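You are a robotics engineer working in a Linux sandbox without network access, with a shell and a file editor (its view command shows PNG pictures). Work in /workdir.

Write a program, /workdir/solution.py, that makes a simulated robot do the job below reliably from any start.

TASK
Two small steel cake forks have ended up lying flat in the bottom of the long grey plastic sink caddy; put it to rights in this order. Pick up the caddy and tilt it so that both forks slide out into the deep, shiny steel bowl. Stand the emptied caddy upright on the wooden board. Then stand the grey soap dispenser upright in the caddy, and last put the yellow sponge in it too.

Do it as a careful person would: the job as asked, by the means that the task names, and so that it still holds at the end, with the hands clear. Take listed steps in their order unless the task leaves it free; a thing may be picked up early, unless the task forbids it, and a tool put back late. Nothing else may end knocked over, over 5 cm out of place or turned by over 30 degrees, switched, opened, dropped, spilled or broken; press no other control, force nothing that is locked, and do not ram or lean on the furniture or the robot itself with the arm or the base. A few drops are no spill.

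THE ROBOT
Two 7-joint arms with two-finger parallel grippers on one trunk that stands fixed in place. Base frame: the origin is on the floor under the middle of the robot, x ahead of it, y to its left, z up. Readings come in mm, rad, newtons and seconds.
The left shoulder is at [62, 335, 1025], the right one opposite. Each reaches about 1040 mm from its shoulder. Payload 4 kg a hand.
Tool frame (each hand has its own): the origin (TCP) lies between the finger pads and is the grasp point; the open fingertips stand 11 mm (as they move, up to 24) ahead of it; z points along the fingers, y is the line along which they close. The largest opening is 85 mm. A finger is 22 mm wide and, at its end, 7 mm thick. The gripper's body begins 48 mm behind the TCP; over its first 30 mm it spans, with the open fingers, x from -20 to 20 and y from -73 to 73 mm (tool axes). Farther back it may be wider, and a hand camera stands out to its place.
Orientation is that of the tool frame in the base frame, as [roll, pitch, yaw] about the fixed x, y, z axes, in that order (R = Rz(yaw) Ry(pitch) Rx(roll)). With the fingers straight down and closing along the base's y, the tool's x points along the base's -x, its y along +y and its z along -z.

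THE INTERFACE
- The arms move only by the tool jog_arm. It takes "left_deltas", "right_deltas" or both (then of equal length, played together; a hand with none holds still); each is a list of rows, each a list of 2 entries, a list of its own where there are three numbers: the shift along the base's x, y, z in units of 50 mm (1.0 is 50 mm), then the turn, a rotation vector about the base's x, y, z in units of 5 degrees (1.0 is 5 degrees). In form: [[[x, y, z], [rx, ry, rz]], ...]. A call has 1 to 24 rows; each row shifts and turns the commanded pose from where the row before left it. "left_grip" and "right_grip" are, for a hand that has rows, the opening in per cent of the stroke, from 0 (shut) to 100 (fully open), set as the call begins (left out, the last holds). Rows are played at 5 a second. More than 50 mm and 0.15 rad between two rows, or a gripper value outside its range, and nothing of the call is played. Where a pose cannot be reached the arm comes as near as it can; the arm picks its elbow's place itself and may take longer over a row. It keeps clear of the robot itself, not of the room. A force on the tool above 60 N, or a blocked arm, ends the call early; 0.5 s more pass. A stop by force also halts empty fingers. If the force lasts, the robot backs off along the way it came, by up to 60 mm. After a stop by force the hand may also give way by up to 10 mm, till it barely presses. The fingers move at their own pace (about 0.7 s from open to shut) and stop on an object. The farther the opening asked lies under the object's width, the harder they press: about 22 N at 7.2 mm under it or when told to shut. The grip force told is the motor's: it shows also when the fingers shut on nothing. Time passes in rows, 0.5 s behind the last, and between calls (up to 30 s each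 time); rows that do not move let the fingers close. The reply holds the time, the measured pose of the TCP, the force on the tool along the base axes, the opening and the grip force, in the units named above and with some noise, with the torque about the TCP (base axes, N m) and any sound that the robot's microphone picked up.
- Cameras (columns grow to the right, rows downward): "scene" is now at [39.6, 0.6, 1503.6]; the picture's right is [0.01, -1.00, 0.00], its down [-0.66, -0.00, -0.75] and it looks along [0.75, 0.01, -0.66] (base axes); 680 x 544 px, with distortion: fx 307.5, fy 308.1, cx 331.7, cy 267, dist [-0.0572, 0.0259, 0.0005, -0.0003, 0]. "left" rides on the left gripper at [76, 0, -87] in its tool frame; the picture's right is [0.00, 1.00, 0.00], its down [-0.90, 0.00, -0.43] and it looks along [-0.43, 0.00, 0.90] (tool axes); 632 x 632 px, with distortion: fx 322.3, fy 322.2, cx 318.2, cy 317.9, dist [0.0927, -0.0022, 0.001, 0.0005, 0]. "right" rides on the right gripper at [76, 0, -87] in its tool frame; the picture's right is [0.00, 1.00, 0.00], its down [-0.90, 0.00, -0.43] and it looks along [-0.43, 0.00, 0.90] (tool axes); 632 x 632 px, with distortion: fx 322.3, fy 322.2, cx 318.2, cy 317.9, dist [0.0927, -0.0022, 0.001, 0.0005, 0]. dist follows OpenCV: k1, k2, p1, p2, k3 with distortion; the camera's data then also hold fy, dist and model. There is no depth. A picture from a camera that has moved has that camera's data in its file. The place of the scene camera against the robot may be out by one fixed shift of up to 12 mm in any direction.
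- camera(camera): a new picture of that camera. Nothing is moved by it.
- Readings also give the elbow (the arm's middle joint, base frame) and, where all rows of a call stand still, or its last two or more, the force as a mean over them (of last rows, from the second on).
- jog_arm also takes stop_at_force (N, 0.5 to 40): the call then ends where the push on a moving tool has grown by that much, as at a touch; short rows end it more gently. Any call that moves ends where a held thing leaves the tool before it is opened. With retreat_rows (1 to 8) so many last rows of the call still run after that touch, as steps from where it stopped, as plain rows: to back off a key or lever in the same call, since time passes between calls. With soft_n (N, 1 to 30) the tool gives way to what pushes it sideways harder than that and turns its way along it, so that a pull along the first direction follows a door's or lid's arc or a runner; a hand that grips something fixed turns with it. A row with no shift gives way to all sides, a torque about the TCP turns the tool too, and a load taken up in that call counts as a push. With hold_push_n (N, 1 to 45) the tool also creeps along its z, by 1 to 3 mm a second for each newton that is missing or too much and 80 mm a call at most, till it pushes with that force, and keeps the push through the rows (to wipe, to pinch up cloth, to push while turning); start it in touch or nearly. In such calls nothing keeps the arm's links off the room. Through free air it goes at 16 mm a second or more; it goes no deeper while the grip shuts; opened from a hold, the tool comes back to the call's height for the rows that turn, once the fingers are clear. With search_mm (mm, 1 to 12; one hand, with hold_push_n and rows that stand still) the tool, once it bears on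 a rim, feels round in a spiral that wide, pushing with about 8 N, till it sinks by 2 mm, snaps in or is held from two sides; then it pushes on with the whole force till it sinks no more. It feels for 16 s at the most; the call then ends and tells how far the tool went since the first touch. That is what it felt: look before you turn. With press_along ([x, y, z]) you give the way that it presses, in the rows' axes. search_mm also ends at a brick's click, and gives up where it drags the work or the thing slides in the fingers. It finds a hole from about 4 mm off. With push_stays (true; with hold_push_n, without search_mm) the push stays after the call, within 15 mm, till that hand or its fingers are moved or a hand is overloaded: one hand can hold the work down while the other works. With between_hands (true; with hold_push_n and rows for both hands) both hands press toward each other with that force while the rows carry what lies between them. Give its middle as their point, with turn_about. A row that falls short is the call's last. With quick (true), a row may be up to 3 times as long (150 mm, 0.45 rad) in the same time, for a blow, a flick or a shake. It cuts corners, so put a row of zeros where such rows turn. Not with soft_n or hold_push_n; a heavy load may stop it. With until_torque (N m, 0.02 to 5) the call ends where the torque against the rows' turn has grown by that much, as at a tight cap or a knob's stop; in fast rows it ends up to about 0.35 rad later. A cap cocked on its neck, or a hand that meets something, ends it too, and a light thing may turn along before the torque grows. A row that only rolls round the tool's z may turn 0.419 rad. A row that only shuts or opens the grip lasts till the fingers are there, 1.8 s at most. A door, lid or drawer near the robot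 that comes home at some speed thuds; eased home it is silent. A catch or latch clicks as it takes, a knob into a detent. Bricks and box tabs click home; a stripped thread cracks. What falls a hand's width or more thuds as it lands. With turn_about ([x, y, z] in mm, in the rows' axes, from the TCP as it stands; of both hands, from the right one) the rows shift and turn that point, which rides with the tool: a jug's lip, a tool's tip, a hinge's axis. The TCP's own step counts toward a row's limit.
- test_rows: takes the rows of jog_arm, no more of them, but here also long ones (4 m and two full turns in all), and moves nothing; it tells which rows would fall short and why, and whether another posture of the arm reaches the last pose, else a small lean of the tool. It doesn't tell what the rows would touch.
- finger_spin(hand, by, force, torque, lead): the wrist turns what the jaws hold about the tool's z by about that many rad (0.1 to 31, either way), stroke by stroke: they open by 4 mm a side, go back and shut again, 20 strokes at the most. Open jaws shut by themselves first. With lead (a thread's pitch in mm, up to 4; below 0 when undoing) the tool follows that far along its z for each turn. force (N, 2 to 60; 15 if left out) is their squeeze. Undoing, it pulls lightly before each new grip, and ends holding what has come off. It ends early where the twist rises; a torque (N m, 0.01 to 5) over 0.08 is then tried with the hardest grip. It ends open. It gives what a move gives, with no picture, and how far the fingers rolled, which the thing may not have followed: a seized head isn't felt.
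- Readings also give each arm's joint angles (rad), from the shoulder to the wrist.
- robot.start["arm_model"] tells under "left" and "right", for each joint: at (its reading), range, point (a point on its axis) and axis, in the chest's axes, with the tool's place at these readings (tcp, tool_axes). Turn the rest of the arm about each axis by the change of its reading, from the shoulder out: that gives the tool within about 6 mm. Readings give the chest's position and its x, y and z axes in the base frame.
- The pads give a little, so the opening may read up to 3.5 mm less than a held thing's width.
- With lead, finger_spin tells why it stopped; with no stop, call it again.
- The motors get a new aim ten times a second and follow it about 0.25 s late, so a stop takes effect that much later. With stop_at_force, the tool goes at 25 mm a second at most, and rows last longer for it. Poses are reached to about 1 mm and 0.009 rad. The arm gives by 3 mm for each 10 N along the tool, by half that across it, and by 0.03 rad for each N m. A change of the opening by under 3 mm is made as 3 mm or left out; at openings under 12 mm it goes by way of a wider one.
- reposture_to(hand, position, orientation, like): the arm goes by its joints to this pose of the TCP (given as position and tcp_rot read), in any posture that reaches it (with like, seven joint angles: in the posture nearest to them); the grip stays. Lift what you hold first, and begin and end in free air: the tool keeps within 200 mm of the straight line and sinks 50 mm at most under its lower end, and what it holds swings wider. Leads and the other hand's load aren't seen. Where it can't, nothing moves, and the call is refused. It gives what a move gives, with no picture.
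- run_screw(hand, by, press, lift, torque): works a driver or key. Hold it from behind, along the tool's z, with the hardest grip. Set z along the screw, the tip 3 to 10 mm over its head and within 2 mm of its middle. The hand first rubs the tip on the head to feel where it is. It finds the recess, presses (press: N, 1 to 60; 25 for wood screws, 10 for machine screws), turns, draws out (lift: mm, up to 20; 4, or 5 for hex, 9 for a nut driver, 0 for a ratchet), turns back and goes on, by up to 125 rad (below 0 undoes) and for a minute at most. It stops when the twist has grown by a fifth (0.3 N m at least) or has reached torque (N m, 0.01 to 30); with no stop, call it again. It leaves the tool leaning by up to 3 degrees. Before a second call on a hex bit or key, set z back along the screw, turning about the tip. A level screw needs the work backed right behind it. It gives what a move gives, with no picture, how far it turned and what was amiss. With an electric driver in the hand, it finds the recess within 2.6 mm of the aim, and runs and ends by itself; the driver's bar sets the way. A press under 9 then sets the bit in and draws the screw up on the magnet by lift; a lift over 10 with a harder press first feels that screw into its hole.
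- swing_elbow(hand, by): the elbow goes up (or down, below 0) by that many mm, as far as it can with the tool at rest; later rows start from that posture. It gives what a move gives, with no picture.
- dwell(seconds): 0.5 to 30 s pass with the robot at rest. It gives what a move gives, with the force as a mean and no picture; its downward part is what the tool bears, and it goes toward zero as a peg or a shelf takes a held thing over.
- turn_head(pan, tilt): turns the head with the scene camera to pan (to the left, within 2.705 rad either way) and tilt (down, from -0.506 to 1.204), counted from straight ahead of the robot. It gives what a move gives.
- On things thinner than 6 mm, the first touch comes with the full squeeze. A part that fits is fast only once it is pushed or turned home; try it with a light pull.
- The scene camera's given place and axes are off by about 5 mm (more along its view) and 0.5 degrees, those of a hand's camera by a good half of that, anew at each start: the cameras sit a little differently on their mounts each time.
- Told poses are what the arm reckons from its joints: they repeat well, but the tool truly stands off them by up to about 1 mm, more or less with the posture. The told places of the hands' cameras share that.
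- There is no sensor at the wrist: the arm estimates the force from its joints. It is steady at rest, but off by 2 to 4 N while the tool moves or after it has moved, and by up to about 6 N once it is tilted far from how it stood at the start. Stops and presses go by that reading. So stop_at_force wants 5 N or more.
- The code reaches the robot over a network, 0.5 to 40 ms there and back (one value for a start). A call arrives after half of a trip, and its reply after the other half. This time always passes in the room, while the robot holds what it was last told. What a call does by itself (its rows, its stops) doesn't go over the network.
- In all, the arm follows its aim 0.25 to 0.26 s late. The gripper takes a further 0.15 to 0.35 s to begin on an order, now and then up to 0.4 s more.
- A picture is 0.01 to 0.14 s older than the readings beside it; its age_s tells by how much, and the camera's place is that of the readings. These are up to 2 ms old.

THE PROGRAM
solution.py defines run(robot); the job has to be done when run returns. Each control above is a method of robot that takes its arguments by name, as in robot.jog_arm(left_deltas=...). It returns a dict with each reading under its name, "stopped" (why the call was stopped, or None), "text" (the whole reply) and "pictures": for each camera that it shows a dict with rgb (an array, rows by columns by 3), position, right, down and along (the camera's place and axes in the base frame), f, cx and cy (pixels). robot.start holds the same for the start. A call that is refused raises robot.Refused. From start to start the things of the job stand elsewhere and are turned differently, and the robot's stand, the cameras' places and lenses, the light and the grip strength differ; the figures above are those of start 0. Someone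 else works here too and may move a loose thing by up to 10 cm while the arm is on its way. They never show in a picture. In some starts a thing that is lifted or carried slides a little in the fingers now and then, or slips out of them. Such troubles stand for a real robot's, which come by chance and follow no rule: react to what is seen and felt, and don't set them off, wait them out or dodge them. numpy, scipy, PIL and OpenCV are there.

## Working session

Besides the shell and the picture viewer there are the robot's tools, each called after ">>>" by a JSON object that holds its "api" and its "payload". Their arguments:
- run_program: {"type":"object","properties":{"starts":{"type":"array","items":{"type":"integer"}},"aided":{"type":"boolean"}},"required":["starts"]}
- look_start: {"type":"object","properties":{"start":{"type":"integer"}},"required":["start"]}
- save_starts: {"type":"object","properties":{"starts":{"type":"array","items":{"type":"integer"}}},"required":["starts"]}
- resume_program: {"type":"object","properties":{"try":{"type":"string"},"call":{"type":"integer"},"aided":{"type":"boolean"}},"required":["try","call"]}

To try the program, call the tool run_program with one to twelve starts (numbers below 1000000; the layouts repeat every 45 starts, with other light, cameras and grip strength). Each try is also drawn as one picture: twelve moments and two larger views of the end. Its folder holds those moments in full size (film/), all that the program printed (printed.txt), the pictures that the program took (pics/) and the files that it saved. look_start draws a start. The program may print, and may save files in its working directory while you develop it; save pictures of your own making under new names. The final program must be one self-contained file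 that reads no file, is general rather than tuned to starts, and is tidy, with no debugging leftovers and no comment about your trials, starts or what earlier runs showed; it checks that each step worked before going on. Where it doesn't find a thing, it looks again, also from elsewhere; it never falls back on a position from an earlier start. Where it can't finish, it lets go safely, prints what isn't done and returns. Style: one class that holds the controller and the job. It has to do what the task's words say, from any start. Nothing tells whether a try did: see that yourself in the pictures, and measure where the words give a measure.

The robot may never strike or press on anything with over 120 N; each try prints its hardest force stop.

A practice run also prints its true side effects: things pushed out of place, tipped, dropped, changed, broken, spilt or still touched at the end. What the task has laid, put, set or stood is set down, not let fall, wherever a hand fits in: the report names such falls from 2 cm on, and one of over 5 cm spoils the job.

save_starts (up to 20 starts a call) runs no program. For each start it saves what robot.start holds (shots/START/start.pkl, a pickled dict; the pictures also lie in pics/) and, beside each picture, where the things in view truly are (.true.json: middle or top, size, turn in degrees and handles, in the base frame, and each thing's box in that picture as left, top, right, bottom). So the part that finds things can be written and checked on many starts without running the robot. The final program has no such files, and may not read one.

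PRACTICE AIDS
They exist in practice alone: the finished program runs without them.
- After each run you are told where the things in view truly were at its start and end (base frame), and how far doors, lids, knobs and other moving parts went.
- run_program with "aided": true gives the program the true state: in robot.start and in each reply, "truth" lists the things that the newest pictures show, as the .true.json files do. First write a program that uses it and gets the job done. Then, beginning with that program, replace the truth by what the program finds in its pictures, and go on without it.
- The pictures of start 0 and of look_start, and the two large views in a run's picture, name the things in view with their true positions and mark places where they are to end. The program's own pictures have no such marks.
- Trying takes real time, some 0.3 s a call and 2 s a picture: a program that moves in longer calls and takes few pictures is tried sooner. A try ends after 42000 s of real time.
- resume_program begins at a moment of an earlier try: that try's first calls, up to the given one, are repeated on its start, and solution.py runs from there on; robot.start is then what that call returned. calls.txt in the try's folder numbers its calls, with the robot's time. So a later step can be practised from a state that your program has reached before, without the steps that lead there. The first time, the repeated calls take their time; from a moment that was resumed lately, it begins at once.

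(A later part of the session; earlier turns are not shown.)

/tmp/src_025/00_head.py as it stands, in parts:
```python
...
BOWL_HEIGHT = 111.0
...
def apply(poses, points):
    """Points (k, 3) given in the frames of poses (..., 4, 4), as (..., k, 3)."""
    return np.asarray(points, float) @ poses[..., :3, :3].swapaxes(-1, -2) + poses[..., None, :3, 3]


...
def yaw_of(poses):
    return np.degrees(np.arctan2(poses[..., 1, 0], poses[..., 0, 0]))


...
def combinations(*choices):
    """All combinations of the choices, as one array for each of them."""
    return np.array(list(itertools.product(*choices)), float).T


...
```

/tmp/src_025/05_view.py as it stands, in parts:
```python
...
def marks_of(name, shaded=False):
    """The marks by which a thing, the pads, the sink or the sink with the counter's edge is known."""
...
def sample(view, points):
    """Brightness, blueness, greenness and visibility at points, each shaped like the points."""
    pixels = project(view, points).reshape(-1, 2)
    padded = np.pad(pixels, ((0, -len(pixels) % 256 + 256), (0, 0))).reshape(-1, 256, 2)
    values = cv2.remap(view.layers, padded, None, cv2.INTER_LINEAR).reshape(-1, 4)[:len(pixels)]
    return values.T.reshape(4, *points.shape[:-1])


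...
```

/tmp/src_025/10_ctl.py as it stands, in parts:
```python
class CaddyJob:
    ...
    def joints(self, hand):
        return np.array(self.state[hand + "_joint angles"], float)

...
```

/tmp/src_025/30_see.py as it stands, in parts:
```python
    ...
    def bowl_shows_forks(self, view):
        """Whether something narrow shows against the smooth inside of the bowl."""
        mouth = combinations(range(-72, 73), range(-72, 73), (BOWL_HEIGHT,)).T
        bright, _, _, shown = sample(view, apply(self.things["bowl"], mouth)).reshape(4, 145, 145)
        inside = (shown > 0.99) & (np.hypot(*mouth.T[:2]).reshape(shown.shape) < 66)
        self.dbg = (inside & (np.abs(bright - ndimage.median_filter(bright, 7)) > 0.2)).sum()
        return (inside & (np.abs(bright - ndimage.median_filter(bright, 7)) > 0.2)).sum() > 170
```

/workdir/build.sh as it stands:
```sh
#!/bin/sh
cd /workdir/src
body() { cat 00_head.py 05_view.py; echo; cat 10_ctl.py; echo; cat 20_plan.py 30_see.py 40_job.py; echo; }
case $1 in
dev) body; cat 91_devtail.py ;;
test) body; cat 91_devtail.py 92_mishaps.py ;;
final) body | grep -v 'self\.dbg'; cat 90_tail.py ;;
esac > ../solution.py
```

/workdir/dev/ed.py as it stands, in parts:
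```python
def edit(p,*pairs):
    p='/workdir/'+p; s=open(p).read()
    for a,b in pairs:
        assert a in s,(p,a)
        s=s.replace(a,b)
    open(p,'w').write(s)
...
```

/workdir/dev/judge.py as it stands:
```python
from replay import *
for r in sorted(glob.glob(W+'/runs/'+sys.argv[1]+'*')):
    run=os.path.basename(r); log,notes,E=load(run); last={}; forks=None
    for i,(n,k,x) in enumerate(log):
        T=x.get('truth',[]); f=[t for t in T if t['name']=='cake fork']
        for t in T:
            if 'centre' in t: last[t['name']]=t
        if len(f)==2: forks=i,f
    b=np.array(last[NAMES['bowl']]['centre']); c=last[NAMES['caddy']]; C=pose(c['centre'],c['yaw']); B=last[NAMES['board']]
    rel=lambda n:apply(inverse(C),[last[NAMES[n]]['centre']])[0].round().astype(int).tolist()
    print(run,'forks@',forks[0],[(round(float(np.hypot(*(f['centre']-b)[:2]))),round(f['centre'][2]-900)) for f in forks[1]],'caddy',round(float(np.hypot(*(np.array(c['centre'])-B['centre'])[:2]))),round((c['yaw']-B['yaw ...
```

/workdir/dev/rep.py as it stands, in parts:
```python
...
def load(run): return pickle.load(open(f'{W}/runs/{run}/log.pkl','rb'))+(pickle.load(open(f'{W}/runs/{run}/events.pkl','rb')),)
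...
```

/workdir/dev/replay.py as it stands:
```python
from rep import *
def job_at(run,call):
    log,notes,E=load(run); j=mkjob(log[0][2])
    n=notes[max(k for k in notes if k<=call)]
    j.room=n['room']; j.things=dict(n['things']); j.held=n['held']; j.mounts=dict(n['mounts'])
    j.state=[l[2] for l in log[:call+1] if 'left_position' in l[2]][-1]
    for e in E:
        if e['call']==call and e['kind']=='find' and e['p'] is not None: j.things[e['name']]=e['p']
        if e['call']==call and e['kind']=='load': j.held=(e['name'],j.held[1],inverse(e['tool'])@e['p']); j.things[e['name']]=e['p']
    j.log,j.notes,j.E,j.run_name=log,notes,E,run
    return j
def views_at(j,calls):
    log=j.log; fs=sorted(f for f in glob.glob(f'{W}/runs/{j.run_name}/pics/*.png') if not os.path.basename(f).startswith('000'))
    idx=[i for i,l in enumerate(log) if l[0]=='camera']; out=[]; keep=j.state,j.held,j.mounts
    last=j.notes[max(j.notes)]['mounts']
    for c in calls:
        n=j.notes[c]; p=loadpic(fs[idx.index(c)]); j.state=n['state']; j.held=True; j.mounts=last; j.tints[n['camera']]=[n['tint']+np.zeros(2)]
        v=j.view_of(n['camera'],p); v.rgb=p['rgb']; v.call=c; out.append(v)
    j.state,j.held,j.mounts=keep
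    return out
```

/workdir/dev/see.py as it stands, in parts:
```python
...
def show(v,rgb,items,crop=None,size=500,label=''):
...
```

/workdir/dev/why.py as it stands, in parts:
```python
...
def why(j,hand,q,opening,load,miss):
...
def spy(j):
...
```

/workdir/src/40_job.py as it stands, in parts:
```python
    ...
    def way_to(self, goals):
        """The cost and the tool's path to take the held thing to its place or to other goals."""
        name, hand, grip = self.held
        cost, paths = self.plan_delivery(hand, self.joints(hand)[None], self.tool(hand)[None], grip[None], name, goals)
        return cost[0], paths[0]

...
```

>>> {"api": "run_program", "payload": {"starts": [148,149,150,151,152,153,154,155], "aided": true}}

```text
start 148: the program ran to its end; ended at 290 s after 159 calls; force stops 0; side effects: none; picture: runs/025_start148/film.png
truly, at the start (base frame, mm): sink caddy middle [817.0, -37.0, 927.0], turned 57.0 degrees; small steel mixing bowl middle [699.0, 120.0, 956.0], turned 82.0 degrees; cake fork middle [829.0, -45.0, 907.0], turned 57.0 degrees; sandwich board middle [623.0, -185.0, 906.0], turned -103.0 degrees; sink caddy top [817.0, -37.0, 906.0], turned 57.0 degrees; dish sponge middle [827.0, -191.0, 915.0]
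truly, at the end (base frame, mm): sink caddy middle [623.0, -185.0, 939.0], turned 78.0 degrees; small steel mixing bowl middle [699.0, 120.0, 956.0], turned 82.0 degrees; cake fork middle [663.0, 144.0, 966.0], turned 150.0 degrees; cake fork middle [690.0, 128.0, 953.0], turned 123.0 degrees; sandwich board middle [623.0, -185.0, 906.0], turned -103.0 degrees; washing-up liquid dispenser middle [611.0, -242.0, 980.0], turned 66.0 degrees; sink caddy top [623.0, -185.0, 918.0], turned 78.0 degrees; dish sponge middle [631.0, -157.0, 933.0]; soap pump middle [624.0, -249.0, 1072.0], slid to -0.0 (shut 0.0, open 14.0); blue dish cloth middle [252.0, 559.0, 916.0], its own corners [[170.0, 519.0, 901.0], [274.0, 482.0, 902.0], [372.0, 554.0, 901.0], [201.0, 667.0, 924.0]], 51% lying open; water glass middle [580.0, -453.0, 963.0], turned -20.0 degrees; black patterned coffee cup middle [377.0, -641.0, 931.0], turned -26.0 degrees; tap spout middle [675.0, 533.0, 1117.0], turned to 0.0 degrees (shut -35.0, open 50.0); glass water jug middle [572.0, -580.0, 1008.0], turned -155.0 degrees; black patterned coffee saucer middle [370.0, -638.0, 908.0], turned -45.0 degrees
truly, parts that move: tap spout turns from -35 (shut) to 50 (open) degrees: 0 at the start, 0 to 0 on the way, 0 at the end; kitchen tap lever turns from 0 (shut) to 48 (open) degrees: -0 at the start, -0 to -0 on the way, -0 at the end; soap pump slides from 0 (shut) to 14 (open) mm: -0 at the start, -0 to -0 on the way, -0 at the end; corner drawer slides from 0 (shut) to 379 (open) mm: 0 at the start, 0 to 0 on the way, 0 at the end

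start 149: the program ran to its end; ended at 242 s after 145 calls; force stops 0; side effects: none; picture: runs/025_start149/film.png
truly, at the start (base frame, mm): sink caddy middle [531.0, -639.0, 927.0], turned -116.0 degrees; small steel mixing bowl middle [532.0, -378.0, 956.0], turned -161.0 degrees; cake fork middle [544.0, -645.0, 907.0], turned -116.0 degrees; sandwich board middle [260.0, -635.0, 906.0], turned -166.0 degrees; washing-up liquid dispenser middle [890.0, -348.0, 962.0], turned -152.0 degrees; dish sponge middle [400.0, -720.0, 915.0]; hob spark button middle [505.0, 375.0, 964.0], slid to -0.0 (shut 0.0, open 3.0); front left hob knob middle [585.0, 375.0, 970.0], turned to 0.0 degrees (shut 0.0, open 160.0); blue dish cloth middle [524.0, 217.0, 916.0], its own corners [[437.0, 247.0, 901.0], [485.0, 147.0, 902.0], [604.0, 129.0, 901.0], [564.0, 329.0, 924.0]], 51% lying open; steel soup pot lid middle [605.0, 555.0, 1089.0], turned -90.0 degrees; back left hob knob middle [670.0, 375.0, 970.0], turned to 0.0 degrees (shut 0.0, open 160.0); steel soup pot middle [605.0, 555.0, 1027.0], turned -90.0 degrees; front right hob knob middle [755.0, 375.0, 970.0], turned to 0.0 degrees (shut 0.0, open 160.0); hob drawer middle [626.0, 379.0, 764.0], slid to 0.0 (shut 0.0, open 379.0)
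truly, at the end (base frame, mm): sink caddy middle [257.0, -633.0, 939.0], turned -167.0 degrees; small steel mixing bowl middle [532.0, -378.0, 956.0], turned -162.0 degrees; cake fork middle [523.0, -390.0, 953.0], turned -160.0 degrees; cake fork middle [546.0, -364.0, 953.0], turned 18.0 degrees; sandwich board middle [260.0, -635.0, 906.0], turned -166.0 degrees; washing-up liquid dispenser middle [204.0, -645.0, 980.0], turned 32.0 degrees; sink caddy top [257.0, -633.0, 918.0], turned -167.0 degrees; dish sponge middle [283.0, -624.0, 933.0]; hob spark button middle [505.0, 375.0, 964.0], slid to -0.0 (shut 0.0, open 3.0); soap pump middle [212.0, -658.0, 1072.0], slid to -0.0 (shut 0.0, open 14.0); front left hob knob middle [585.0, 375.0, 970.0], turned to 0.0 degrees (shut 0.0, open 160.0); steel soup pot lid middle [605.0, 555.0, 1089.0], turned -90.0 degrees; steel soup pot middle [605.0, 555.0, 1027.0], turned -90.0 degrees; blue dish cloth middle [524.0, 217.0, 916.0], its own corners [[437.0, 247.0, 901.0], [485.0, 147.0, 902.0], [604.0, 129.0, 901.0], [564.0, 329.0, 924.0]], 51% lying open; back left hob knob middle [670.0, 375.0, 970.0], turned to 0.0 degrees (shut 0.0, open 160.0)
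truly, parts that move: hob spark button slides from 0 (shut) to 3 (open) mm: -0 at the start, -0 to -0 on the way, -0 at the end; front left hob knob turns from 0 (shut) to 160 (open) degrees: 0 at the start, 0 to 0 on the way, 0 at the end; back left hob knob turns from 0 (shut) to 160 (open) degrees: 0 at the start, 0 to 0 on the way, 0 at the end; front right hob knob turns from 0 (shut) to 160 (open) degrees: 0 at the start, 0 to 0 on the way, 0 at the end; hob drawer slides from 0 (shut) to 379 (open) mm: 0 at the start, 0 to 0 on the way, 0 at the end; tap spout turns from -35 (shut) to 50 (open) degrees: 0 at the start, 0 to 0 on the way, 0 at the end; soap pump slides from 0 (shut) to 14 (open) mm: -0 at the start, -0 to -0 on the way, -0 at the end; kitchen tap lever turns from 0 (shut) to 48 (open) degrees: -0 at the start, -0 to -0 on the way, -0 at the end

start 150: the program ran to its end; ended at 320 s after 176 calls; force stops 0; side effects: none; picture: runs/025_start150/film.png
truly, at the start (base frame, mm): sink caddy middle [861.0, -50.0, 927.0], turned -58.0 degrees; small steel mixing bowl middle [733.0, 123.0, 956.0], turned -45.0 degrees; cake fork middle [873.0, -43.0, 907.0], turned -58.0 degrees; sandwich board middle [614.0, -236.0, 906.0], turned 135.0 degrees; washing-up liquid dispenser middle [824.0, 441.0, 963.0], turned 29.0 degrees; sink caddy top [861.0, -50.0, 906.0], turned -58.0 degrees; dish sponge middle [827.0, -191.0, 915.0]
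truly, at the end (base frame, mm): sink caddy middle [615.0, -235.0, 939.0], turned -152.0 degrees; small steel mixing bowl middle [733.0, 123.0, 956.0], turned -45.0 degrees; cake fork middle [691.0, 144.0, 965.0], turned -41.0 degrees; cake fork middle [686.0, 108.0, 970.0], turned -15.0 degrees; sandwich board middle [614.0, -236.0, 906.0], turned 135.0 degrees; washing-up liquid dispenser middle [565.0, -264.0, 980.0], turned -26.0 degrees; sink caddy top [615.0, -235.0, 918.0], turned -152.0 degrees; dish sponge middle [641.0, -223.0, 933.0]; soap pump middle [558.0, -277.0, 1072.0], slid to -0.0 (shut 0.0, open 14.0); blue dish cloth middle [252.0, 559.0, 916.0], its own corners [[170.0, 519.0, 901.0], [274.0, 482.0, 902.0], [372.0, 554.0, 901.0], [201.0, 667.0, 924.0]], 51% lying open; water glass middle [580.0, -453.0, 963.0], turned -20.0 degrees; black patterned coffee cup middle [377.0, -641.0, 931.0], turned -26.0 degrees; tap spout middle [675.0, 533.0, 1117.0], turned to 0.0 degrees (shut -35.0, open 50.0); glass water jug middle [572.0, -580.0, 1008.0], turned -155.0 degrees; black patterned coffee saucer middle [370.0, -638.0, 908.0], turned -45.0 degrees
truly, parts that move: tap spout turns from -35 (shut) to 50 (open) degrees: 0 at the start, 0 to 0 on the way, 0 at the end; soap pump slides from 0 (shut) to 14 (open) mm: -0 at the start, -0 to -0 on the way, -0 at the end; kitchen tap lever turns from 0 (shut) to 48 (open) degrees: -0 at the start, -0 to -0 on the way, -0 at the end; corner drawer slides from 0 (shut) to 379 (open) mm: 0 at the start, 0 to 0 on the way, 0 at the end; plate wall cupboard door turns from 0 (shut) to 92 (open) degrees: 0 at the start, 0 to 0 on the way, 0 at the end
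Not done: the caddy is empty, but no fork shows in the bowl.

start 151: the program ran to its end; ended at 244 s after 151 calls; force stops 0; side effects: none; picture: runs/025_start151/film.png
truly, at the start (base frame, mm): sink caddy middle [470.0, -590.0, 927.0], turned 32.0 degrees; small steel mixing bowl middle [570.0, -364.0, 956.0], turned 96.0 degrees; cake fork middle [477.0, -602.0, 907.0], turned 32.0 degrees; sandwich board middle [234.0, -617.0, 906.0], turned -111.0 degrees; washing-up liquid dispenser middle [910.0, -361.0, 962.0], turned -123.0 degrees; sink caddy top [470.0, -590.0, 906.0], turned 32.0 degrees; dish sponge middle [400.0, -720.0, 915.0]; hob spark button middle [505.0, 375.0, 964.0], slid to -0.0 (shut 0.0, open 3.0); front left hob knob middle [585.0, 375.0, 970.0], turned to 0.0 degrees (shut 0.0, open 160.0); blue dish cloth middle [524.0, 217.0, 916.0], its own corners [[437.0, 247.0, 901.0], [485.0, 147.0, 902.0], [604.0, 129.0, 901.0], [564.0, 329.0, 924.0]], 51% lying open; steel soup pot lid middle [605.0, 555.0, 1089.0], turned -90.0 degrees; back left hob knob middle [670.0, 375.0, 970.0], turned to 0.0 degrees (shut 0.0, open 160.0); steel soup pot middle [605.0, 555.0, 1027.0], turned -90.0 degrees; hob drawer middle [626.0, 379.0, 764.0], slid to 0.0 (shut 0.0, open 379.0)
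truly, at the end (base frame, mm): sink caddy middle [236.0, -620.0, 939.0], turned -111.0 degrees; small steel mixing bowl middle [570.0, -364.0, 956.0], turned 96.0 degrees; cake fork middle [553.0, -409.0, 966.0], turned -122.0 degrees; cake fork middle [524.0, -389.0, 968.0], turned -131.0 degrees; sandwich board middle [234.0, -617.0, 906.0], turned -111.0 degrees; washing-up liquid dispenser middle [255.0, -569.0, 980.0], turned 128.0 degrees; sink caddy top [236.0, -620.0, 918.0], turned -111.0 degrees; dish sponge middle [218.0, -667.0, 933.0]; soap pump middle [266.0, -560.0, 1072.0], slid to -0.0 (shut 0.0, open 14.0); hob spark button middle [505.0, 375.0, 964.0], slid to -0.0 (shut 0.0, open 3.0); steel soup pot lid middle [605.0, 555.0, 1089.0], turned -90.0 degrees; steel soup pot middle [605.0, 555.0, 1027.0], turned -90.0 degrees; blue dish cloth middle [524.0, 217.0, 916.0], its own corners [[437.0, 247.0, 901.0], [485.0, 147.0, 902.0], [604.0, 129.0, 901.0], [564.0, 329.0, 924.0]], 51% lying open; back left hob knob middle [670.0, 375.0, 970.0], turned to 0.0 degrees (shut 0.0, open 160.0)
truly, parts that move: hob spark button slides from 0 (shut) to 3 (open) mm: -0 at the start, -0 to -0 on the way, -0 at the end; front left hob knob turns from 0 (shut) to 160 (open) degrees: 0 at the start, 0 to 0 on the way, 0 at the end; back left hob knob turns from 0 (shut) to 160 (open) degrees: 0 at the start, 0 to 0 on the way, 0 at the end; hob drawer slides from 0 (shut) to 379 (open) mm: 0 at the start, 0 to 0 on the way, 0 at the end; tap spout turns from -35 (shut) to 50 (open) degrees: 0 at the start, 0 to 0 on the way, 0 at the end; soap pump slides from 0 (shut) to 14 (open) mm: -0 at the start, -0 to -0 on the way, -0 at the end; kitchen tap lever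 turns from 0 (shut) to 48 (open) degrees: -0 at the start, -0 to -0 on the way, -0 at the end; corner drawer slides from 0 (shut) to 379 (open) mm: 0 at the start, 0 to 0 on the way, 0 at the end

start 152: the program ran to its end; ended at 247 s after 152 calls; force stops 0; side effects: none; picture: runs/025_start152/film.png
truly, at the start (base frame, mm): sink caddy middle [543.0, -605.0, 927.0], turned 104.0 degrees; small steel mixing bowl middle [533.0, -377.0, 956.0], turned -157.0 degrees; cake fork middle [529.0, -609.0, 907.0], turned 104.0 degrees; cake fork middle [557.0, -602.0, 907.0], turned 104.0 degrees; sandwich board middle [221.0, -617.0, 906.0], turned 95.0 degrees; washing-up liquid dispenser middle [905.0, -329.0, 963.0], turned 110.0 degrees; sink caddy top [543.0, -605.0, 906.0], turned 104.0 degrees; dish sponge middle [400.0, -720.0, 915.0]; hob spark button middle [505.0, 375.0, 964.0], slid to -0.0 (shut 0.0, open 3.0); front left hob knob middle [585.0, 375.0, 970.0], turned to 0.0 degrees (shut 0.0, open 160.0); blue dish cloth middle [524.0, 217.0, 916.0], its own corners [[437.0, 247.0, 901.0], [485.0, 147.0, 902.0], [604.0, 129.0, 901.0], [564.0, 329.0, 924.0]], 51% lying open; steel soup pot lid middle [605.0, 555.0, 1089.0], turned -90.0 degrees; back left hob knob middle [670.0, 375.0, 970.0], turned to 0.0 degrees (shut 0.0, open 160.0); steel soup pot middle [605.0, 555.0, 1027.0], turned -90.0 degrees; hob drawer middle [626.0, 379.0, 764.0], slid to 0.0 (shut 0.0, open 379.0)
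truly, at the end (base frame, mm): sink caddy middle [223.0, -607.0, 939.0], turned 95.0 degrees; small steel mixing bowl middle [533.0, -377.0, 956.0], turned -157.0 degrees; cake fork middle [499.0, -366.0, 962.0], turned -8.0 degrees; cake fork middle [540.0, -417.0, 964.0], turned 79.0 degrees; sandwich board middle [221.0, -617.0, 906.0], turned 95.0 degrees; washing-up liquid dispenser middle [228.0, -664.0, 980.0], turned -12.0 degrees; sink caddy top [223.0, -607.0, 918.0], turned 95.0 degrees; dish sponge middle [222.0, -569.0, 933.0]; hob spark button middle [505.0, 375.0, 964.0], slid to -0.0 (shut 0.0, open 3.0); soap pump middle [225.0, -678.0, 1072.0], slid to -0.0 (shut 0.0, open 14.0); steel soup pot lid middle [605.0, 555.0, 1089.0], turned -90.0 degrees; steel soup pot middle [605.0, 555.0, 1027.0], turned -90.0 degrees; blue dish cloth middle [524.0, 217.0, 916.0], its own corners [[437.0, 247.0, 901.0], [485.0, 147.0, 902.0], [604.0, 129.0, 901.0], [564.0, 329.0, 924.0]], 51% lying open; back left hob knob middle [670.0, 375.0, 970.0], turned to 0.0 degrees (shut 0.0, open 160.0)
truly, parts that move: hob spark button slides from 0 (shut) to 3 (open) mm: -0 at the start, -0 to -0 on the way, -0 at the end; front left hob knob turns from 0 (shut) to 160 (open) degrees: 0 at the start, 0 to 0 on the way, 0 at the end; back left hob knob turns from 0 (shut) to 160 (open) degrees: 0 at the start, 0 to 0 on the way, 0 at the end; hob drawer slides from 0 (shut) to 379 (open) mm: 0 at the start, 0 to 0 on the way, 0 at the end; tap spout turns from -35 (shut) to 50 (open) degrees: 0 at the start, 0 to 0 on the way, 0 at the end; soap pump slides from 0 (shut) to 14 (open) mm: -0 at the start, -0 to -0 on the way, -0 at the end; kitchen tap lever turns from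 0 (shut) to 48 (open) degrees: -0 at the start, -0 to -0 on the way, -0 at the end; corner drawer slides from 0 (shut) to 379 (open) mm: 0 at the start, 0 to 0 on the way, 0 at the end

start 153: the program ran to its end; ended at 288 s after 168 calls; force stops 0; side effects: none; picture: runs/025_start153/film.png
truly, at the start (base frame, mm): sink caddy middle [859.0, -34.0, 927.0], turned -41.0 degrees; small steel mixing bowl middle [679.0, 126.0, 956.0], turned -136.0 degrees; cake fork middle [869.0, -24.0, 907.0], turned -41.0 degrees; cake fork middle [850.0, -45.0, 907.0], turned -41.0 degrees; sandwich board middle [617.0, -218.0, 906.0], turned -4.0 degrees; washing-up liquid dispenser middle [904.0, 399.0, 962.0], turned -55.0 degrees; sink caddy top [859.0, -34.0, 906.0], turned -41.0 degrees; dish sponge middle [827.0, -191.0, 915.0]
truly, at the end (base frame, mm): sink caddy middle [617.0, -213.0, 939.0], turned -2.0 degrees; small steel mixing bowl middle [679.0, 126.0, 956.0], turned -136.0 degrees; cake fork middle [701.0, 125.0, 954.0], turned -47.0 degrees; cake fork middle [692.0, 125.0, 953.0], turned -8.0 degrees; sandwich board middle [617.0, -218.0, 906.0], turned -4.0 degrees; washing-up liquid dispenser middle [563.0, -210.0, 980.0], turned -77.0 degrees; sink caddy top [617.0, -213.0, 918.0], turned -2.0 degrees; dish sponge middle [668.0, -217.0, 933.0]; soap pump middle [549.0, -214.0, 1072.0], slid to -0.0 (shut 0.0, open 14.0); blue dish cloth middle [252.0, 560.0, 916.0], its own corners [[170.0, 519.0, 901.0], [274.0, 482.0, 902.0], [371.0, 554.0, 901.0], [201.0, 667.0, 924.0]], 51% lying open; water glass middle [580.0, -452.0, 963.0], turned -20.0 degrees; black patterned coffee cup middle [378.0, -641.0, 931.0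], turned -26.0 degrees; tap spout middle [674.0, 533.0, 1117.0], turned to 0.0 degrees (shut -35.0, open 50.0); glass water jug middle [573.0, -579.0, 1008.0], turned -155.0 degrees; black patterned coffee saucer middle [370.0, -638.0, 908.0], turned -45.0 degrees
truly, parts that move: tap spout turns from -35 (shut) to 50 (open) degrees: 0 at the start, 0 to 0 on the way, 0 at the end; kitchen tap lever turns from 0 (shut) to 48 (open) degrees: -0 at the start, -0 to -0 on the way, -0 at the end; soap pump slides from 0 (shut) to 14 (open) mm: -0 at the start, -0 to -0 on the way, -0 at the end; corner drawer slides from 0 (shut) to 379 (open) mm: 0 at the start, 0 to 0 on the way, 0 at the end; plate wall cupboard door turns from 0 (shut) to 92 (open) degrees: 0 at the start, 0 to 0 on the way, 0 at the end; spice wall cupboard door turns from 0 (shut) to 92 (open) degrees: 0 at the start, 0 to 0 on the way, 0 at the end; corner wall cupboard door turns from 0 (shut) to 92 (open) degrees: 0 at the start, 0 to 0 on the way, 0 at the end
REFUSED reposture_to it found no way there; nothing moved

start 154: the program ran to its end; ended at 298 s after 166 calls; force stops 0; side effects: none; picture: runs/025_start154/film.png
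truly, at the start (base frame, mm): sink caddy middle [926.0, -19.0, 927.0], turned -43.0 degrees; small steel mixing bowl middle [682.0, 140.0, 956.0], turned -13.0 degrees; cake fork middle [935.0, -9.0, 907.0], turned -43.0 degrees; sandwich board middle [625.0, -253.0, 906.0], turned -60.0 degrees; washing-up liquid dispenser middle [818.0, 531.0, 962.0], turned -115.0 degrees; sink caddy top [926.0, -19.0, 906.0], turned -43.0 degrees; dish sponge middle [827.0, -191.0, 915.0]
truly, at the end (base frame, mm): sink caddy middle [621.0, -257.0, 939.0], turned -61.0 degrees; small steel mixing bowl middle [682.0, 140.0, 956.0], turned -13.0 degrees; cake fork middle [664.0, 139.0, 953.0], turned 164.0 degrees; cake fork middle [662.0, 149.0, 954.0], turned 117.0 degrees; sandwich board middle [625.0, -253.0, 906.0], turned -60.0 degrees; washing-up liquid dispenser middle [599.0, -209.0, 980.0], turned 176.0 degrees; sink caddy top [621.0, -257.0, 918.0], turned -61.0 degrees; dish sponge middle [637.0, -284.0, 933.0]; soap pump middle [600.0, -194.0, 1072.0], slid to -0.0 (shut 0.0, open 14.0); blue dish cloth middle [252.0, 559.0, 916.0], its own corners [[170.0, 519.0, 901.0], [274.0, 482.0, 902.0], [372.0, 554.0, 901.0], [201.0, 667.0, 924.0]], 51% lying open; water glass middle [580.0, -453.0, 963.0], turned -20.0 degrees; black patterned coffee cup middle [377.0, -641.0, 931.0], turned -26.0 degrees; tap spout middle [675.0, 533.0, 1117.0], turned to 0.0 degrees (shut -35.0, open 50.0); glass water jug middle [572.0, -580.0, 1008.0], turned -155.0 degrees; black patterned coffee saucer middle [370.0, -638.0, 908.0], turned -45.0 degrees; hob spark button middle [127.0, 658.0, 964.0], slid to -0.0 (shut 0.0, open 3.0)
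truly, parts that move: tap spout turns from -35 (shut) to 50 (open) degrees: 0 at the start, 0 to 0 on the way, 0 at the end; hob spark button slides from 0 (shut) to 3 (open) mm: -0 at the start, -0 to -0 on the way, -0 at the end; soap pump slides from 0 (shut) to 14 (open) mm: -0 at the start, -0 to -0 on the way, -0 at the end; kitchen tap lever turns from 0 (shut) to 48 (open) degrees: -0 at the start, -0 to -0 on the way, -0 at the end; front left hob knob turns from 0 (shut) to 160 (open) degrees: 0 at the start, 0 to 0 on the way, 0 at the end; back left hob knob turns from 0 (shut) to 160 (open) degrees: 0 at the start, 0 to 0 on the way, 0 at the end; corner drawer slides from 0 (shut) to 379 (open) mm: 0 at the start, 0 to 0 on the way, 0 at the end

start 155: the program ran to its end; ended at 408 s after 232 calls; force stops 0; side effects: none; picture: runs/025_start155/film.png
truly, at the start (base frame, mm): sink caddy middle [837.0, -40.0, 927.0], turned -132.0 degrees; small steel mixing bowl middle [681.0, 125.0, 956.0], turned -57.0 degrees; cake fork middle [847.0, -50.0, 907.0], turned -132.0 degrees; sandwich board middle [637.0, -254.0, 906.0], turned 49.0 degrees; washing-up liquid dispenser middle [812.0, 286.0, 962.0], turned 37.0 degrees; sink caddy top [837.0, -40.0, 906.0], turned -132.0 degrees; dish sponge middle [827.0, -191.0, 915.0]
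truly, at the end (base frame, mm): sink caddy middle [638.0, -251.0, 939.0], turned -132.0 degrees; small steel mixing bowl middle [681.0, 125.0, 956.0], turned -57.0 degrees; cake fork middle [670.0, 116.0, 951.0], turned 41.0 degrees; cake fork middle [652.0, 134.0, 957.0], turned 22.0 degrees; sandwich board middle [637.0, -254.0, 906.0], turned 49.0 degrees; washing-up liquid dispenser middle [603.0, -294.0, 980.0], turned 4.0 degrees; sink caddy top [638.0, -251.0, 918.0], turned -132.0 degrees; dish sponge middle [659.0, -229.0, 933.0]; soap pump middle [604.0, -309.0, 1072.0], slid to -0.0 (shut 0.0, open 14.0); blue dish cloth middle [252.0, 559.0, 916.0], its own corners [[170.0, 519.0, 901.0], [274.0, 482.0, 902.0], [372.0, 554.0, 901.0], [201.0, 667.0, 924.0]], 51% lying open; water glass middle [580.0, -453.0, 963.0], turned -20.0 degrees; black patterned coffee cup middle [377.0, -641.0, 931.0], turned -26.0 degrees; tap spout middle [675.0, 533.0, 1117.0], turned to 0.0 degrees (shut -35.0, open 50.0); glass water jug middle [572.0, -580.0, 1008.0], turned -155.0 degrees; black patterned coffee saucer middle [370.0, -638.0, 908.0], turned -45.0 degrees
truly, parts that move: tap spout turns from -35 (shut) to 50 (open) degrees: 0 at the start, 0 to 0 on the way, 0 at the end; soap pump slides from 0 (shut) to 14 (open) mm: -0 at the start, -0 to -0 on the way, -0 at the end; kitchen tap lever turns from 0 (shut) to 48 (open) degrees: -0 at the start, -0 to -0 on the way, -0 at the end; corner drawer slides from 0 (shut) to 379 (open) mm: 0 at the start, 0 to 0 on the way, 0 at the end
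STOPPED 99 jog_arm stopped in row 5 (left hand): the held thing left the tool; the comman
Trying again: the dispenser slipped out.
Trying again: cannot set the dispenser down.
```

```bash
cd /workdir/dev; export OMP_NUM_THREADS=1; python3 judge.py 025; python3 rep.py 025_start155 load,options,lower | cut -c1-150 | sed -n 9,30p; cat > t_bw3.py <<'E'
from replay import *
ims=[]
for r in sorted(glob.glob(W+'/runs/02[45]*')):
    run=os.path.basename(r); log,notes,E=load(run); es=[e for e in E if e['kind']=='bowl']; print(run,[int(e['n']) for e in es],end='; ')
    if run=='025_start150':
        for e in es:
            j=job_at(run,e['call']); v=views_at(j,e['views'])[0]; b=j.things['bowl']
            ims.append(show(v,v.rgb,[(marks_of('bowl'),b,(0,0,255))],(b[:3,3]+(0,0,111),230),450,str(e['n'])))
cv2.imwrite(W+'/pics/z.png',np.hstack(ims))
E
python3 t_bw3.py
```

```text
025_start148 forks@ 159 [(43, 66), (12, 53)] caddy 0 1 0 disp [-58, 0, 41] 0 sponge [29, -2, -6]
025_start149 forks@ 145 [(15, 53), (20, 53)] caddy 4 -1 0 disp [54, 0, 41] 0 sponge [-27, -3, -6]
025_start150 forks@ 176 [(47, 65), (49, 70)] caddy 1 73 0 disp [58, 2, 41] 0 sponge [-29, 2, -6]
025_start151 forks@ 151 [(48, 66), (52, 68)] caddy 4 0 0 disp [-54, -1, 41] 0 sponge [50, 0, -6]
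025_start152 forks@ 152 [(36, 62), (41, 64)] caddy 10 0 0 disp [-57, 0, 41] 0 sponge [38, -2, -6]
025_start153 forks@ 168 [(22, 54), (13, 53)] caddy 5 2 0 disp [-54, 1, 41] 0 sponge [51, -2, -6]
025_start154 forks@ 166 [(18, 53), (22, 54)] caddy 6 -1 0 disp [-53, 4, 41] 0 sponge [31, 1, -6]
025_start155 forks@ 232 [(14, 51), (30, 57)] caddy 3 -1 0 disp [55, 3, 41] 0 sponge [-30, 1, -6]
  82 options sponge n=24 11 right [ 0.  0. 30.] 36
  82 options sponge n=34 9 right [ 0.  0. 30.] 36
  82 options dispenser n=59 3 left [ 0.  0. 72.] 70
  97 load    dispenser v3 w=55 good=[0] seen=0 tilt=0/0 err=[0 2 2] before=[0 2 2] chg=0
 122 options sponge n=23 11 right [ 0.  0. 30.] 36
 122 options sponge n=30 9 right [ 0.  0. 30.] 36
 122 options dispenser n=55 4 left [ 0.  0. 72.] 60
 137 load    dispenser v3 w=55 good=[0] seen=0 tilt=0/0 err=[0 2 0] before=[0 2 0] chg=0
 140 lower   gap=-0.1 True
 156 options sponge n=23 12 right [ 0.  0. 30.] 36
 156 options sponge n=30 9 right [ 0.  0. 30.] 36
 156 options dispenser n=55 6 left [ 0.  0. 72.] 50
 171 load    dispenser v3 w=55 good=[0] seen=0 tilt=0/0 err=[-1  1  0] before=[-1  1  0] chg=0
 178 load    dispenser v3 w=55 good=[0] seen=0 tilt=0/0 err=[-1  0 -1] before=[-1  0 -1] chg=0
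 181 lower   gap=0.0 True
 194 options sponge n=34 9 right [ 0.  0. 30.] 36
 208 load    sponge    v3 w=34 good=[34 27 27] seen=37 tilt=0/None err=[ 1  1 -2] before=[ 1  1 -2] chg=0
 214 load    sponge    v3 w=34 good=[37 27 33] seen=42 tilt=0/None err=[ 0  1 -1] before=[ 0  1 -1] chg=0
 218 lower   gap=-4.2 True
024_start138 [242]; 024_start143 [228]; 024_start144 [193]; 024_start145 [306]; 024_start146 [593]; 024_start147 [426]; 025_start148 [348]; 025_start149 [823]; 025_start150 [127, 159, 97]; 025_start151 [223]; 025_start152 [285]; 025_start153 [949]; 025_start154 [493]; 025_start155 [308]; 
```

View /workdir/pics/z.png

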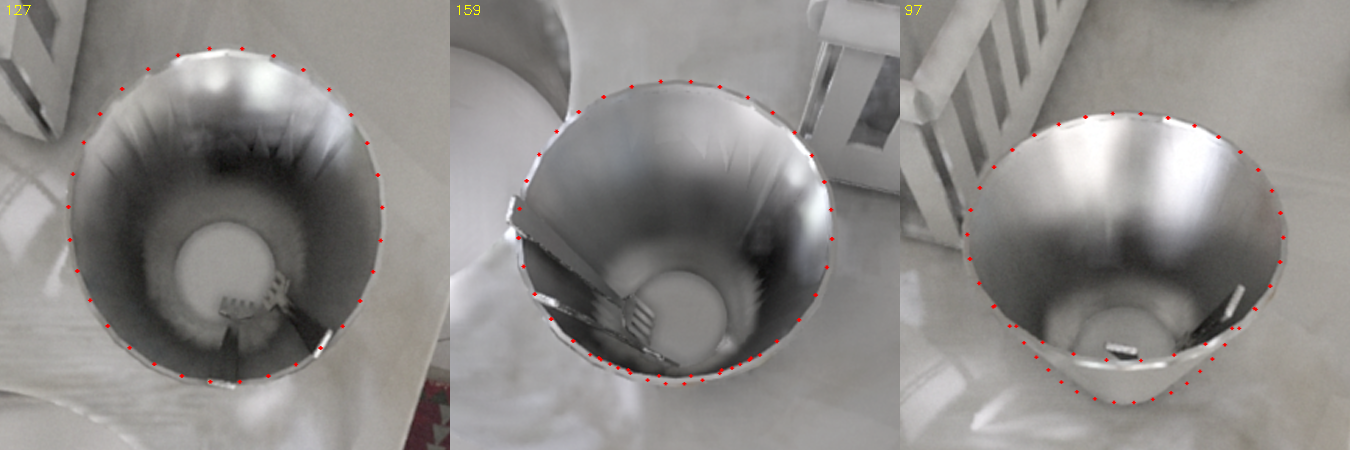

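```bash
cd /workdir/dev; export OMP_NUM_THREADS=1; cat > t_bw4.py <<'E'
from replay import *
D=[]
for r in sorted(glob.glob(W+'/runs/02[245]*')):
    run=os.path.basename(r); log,notes,E=load(run)
    for e in [e for e in E if e['kind']=='bowl']:
        j=job_at(run,e['call']); v=views_at(j,e['views'])[0]
        mouth=combinations(range(-72,73),range(-72,73),(BOWL_HEIGHT,)).T
        b,_,_,sh=sample(v,apply(j.things['bowl'],mouth)).reshape(4,145,145)
        D.append((run,e['poured'],b,(sh>.99),np.hypot(*mouth.T[:2]).reshape(145,145)))
res=[]
for size in (5,7,9,13):
  M=[np.abs(b-ndimage.median_filter(b,size)) for _,_,b,_,_ in D]
  for thr in (.08,.11,.15,.2,.27,.35):
    for R in (55,62,66):
      for cc in (0,1):
        n=[]
        for m,(_,_,b,sh,r) in zip(M,D):
            k=(m>thr)&sh&(r<R)
            if cc: l,c=ndimage.label(ndimage.binary_dilation(k),np.ones((3,3))); n.append(max(ndimage.sum(k,l,range(1,c+1)),default=0))
            else: n.append(k.sum())
        n=np.array(n); p=np.array([d[1] for d in D]); full=np.sort(n[p]); res.append(((full[1]+8)/(n[~p].max()+8),size,thr,R,cc,np.sort(n[~p])[-3:].astype(int).tolist(),full[:5].astype(int).tolist()))
for r in sorted(res,reverse=True)[:7]: print(r)
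print([r for r in res if r[1:5]==(7,.2,66,0)]); print(*[r for r in sorted(res,reverse=True) if not r[4]][:3],sep='\n')
E
python3 t_bw4.py; python3 - <<'E'
from why import *
j=job_at('025_start155',137); j.poured=True; j.rate_ends=None
print({k:(v[:3,3].round(),round(float(yaw_of(v)))) for k,v in j.things.items()}); cnt=spy(j); print(j.way_to(None)[0],cnt.most_common(6))
print(j.joints('left'),why(j,'left',j.joints('left')[None],55,('dispenser',j.held[2][None]),np.zeros(1)))
print([ (i,j.log[i][0],j.log[i][2].get('stopped')) for i in range(130,142)])
E
```

```text
(np.float64(1.975), 5, 0.2, 66, 0, [26, 27, 32], [43, 71, 86, 92, 103])
(np.float64(1.975), 5, 0.2, 62, 0, [26, 27, 32], [13, 71, 74, 78, 78])
(np.float64(1.9428571428571428), 7, 0.27, 66, 0, [19, 25, 27], [48, 60, 71, 94, 116])
(np.float64(1.8064516129032258), 9, 0.35, 66, 0, [12, 15, 23], [42, 48, 71, 75, 100])
(np.float64(1.5507246376811594), 9, 0.27, 66, 0, [43, 44, 61], [84, 99, 107, 167, 177])
(np.float64(1.5), 5, 0.2, 66, 1, [9, 10, 12], [21, 22, 25, 32, 33])
(np.float64(1.4736842105263157), 9, 0.35, 66, 1, [4, 7, 11], [12, 20, 23, 25, 29])
[(np.float64(1.2616822429906542), 7, 0.2, 66, 0, [64, 69, 99], [97, 127, 159, 193, 223])]
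(np.float64(1.975), 5, 0.2, 66, 0, [26, 27, 32], [43, 71, 86, 92, 103])
(np.float64(1.975), 5, 0.2, 62, 0, [26, 27, 32], [13, 71, 74, 78, 78])
(np.float64(1.9428571428571428), 7, 0.27, 66, 0, [19, 25, 27], [48, 60, 71, 94, 116])
{'board': (array([ 638., -254.,  900.]), 49), 'caddy': (array([ 638., -252.,  912.]), 48), 'bowl': (array([679., 125., 900.]), 1), 'sponge': (array([ 826., -190.,  900.]), 46), 'dispenser': (array([818., 282., 935.]), -51)}
1000.6102766197968 [('lift1 miss', 272), ('Lbowl', 153), ('bowl', 125), ('tap2', 5)]
[-0.133  0.675 -0.374  1.621 -0.916 -0.333  1.012] {}
[(130, 'jog_arm', None), (131, 'camera', None), (132, 'jog_arm', None), (133, 'jog_arm', None), (134, 'jog_arm', None), (135, 'camera', None), (136, 'camera', None), (137, 'camera', None), (138, 'jog_arm', None), (139, 'jog_arm', None), (140, 'jog_arm', "stopped in row 10 (left hand): the force on the tool changed by as much as was asked; the commanded pose now lies on the row's line, as far along as the tool got"), (141, 'jog_arm', None)]
```

```bash
cd /workdir/dev; python3 - <<'E'
from ed import *
edit('src/30_see.py',('median_filter(bright, 7)) > 0.2)).sum() > 170','median_filter(bright, 5)) > 0.2)).sum() > 48'),('median_filter(bright, 7)','median_filter(bright, 5)'))
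E
cd /workdir; ./build.sh dev; python3 -c "import solution"; cp -r src /tmp/src_026; tail -4 src/30_see.py
```

```text
        bright, _, _, shown = sample(view, apply(self.things["bowl"], mouth)).reshape(4, 145, 145)
        inside = (shown > 0.99) & (np.hypot(*mouth.T[:2]).reshape(shown.shape) < 66)
        self.dbg = (inside & (np.abs(bright - ndimage.median_filter(bright, 5)) > 0.2)).sum()
        return (inside & (np.abs(bright - ndimage.median_filter(bright, 5)) > 0.2)).sum() > 48
```

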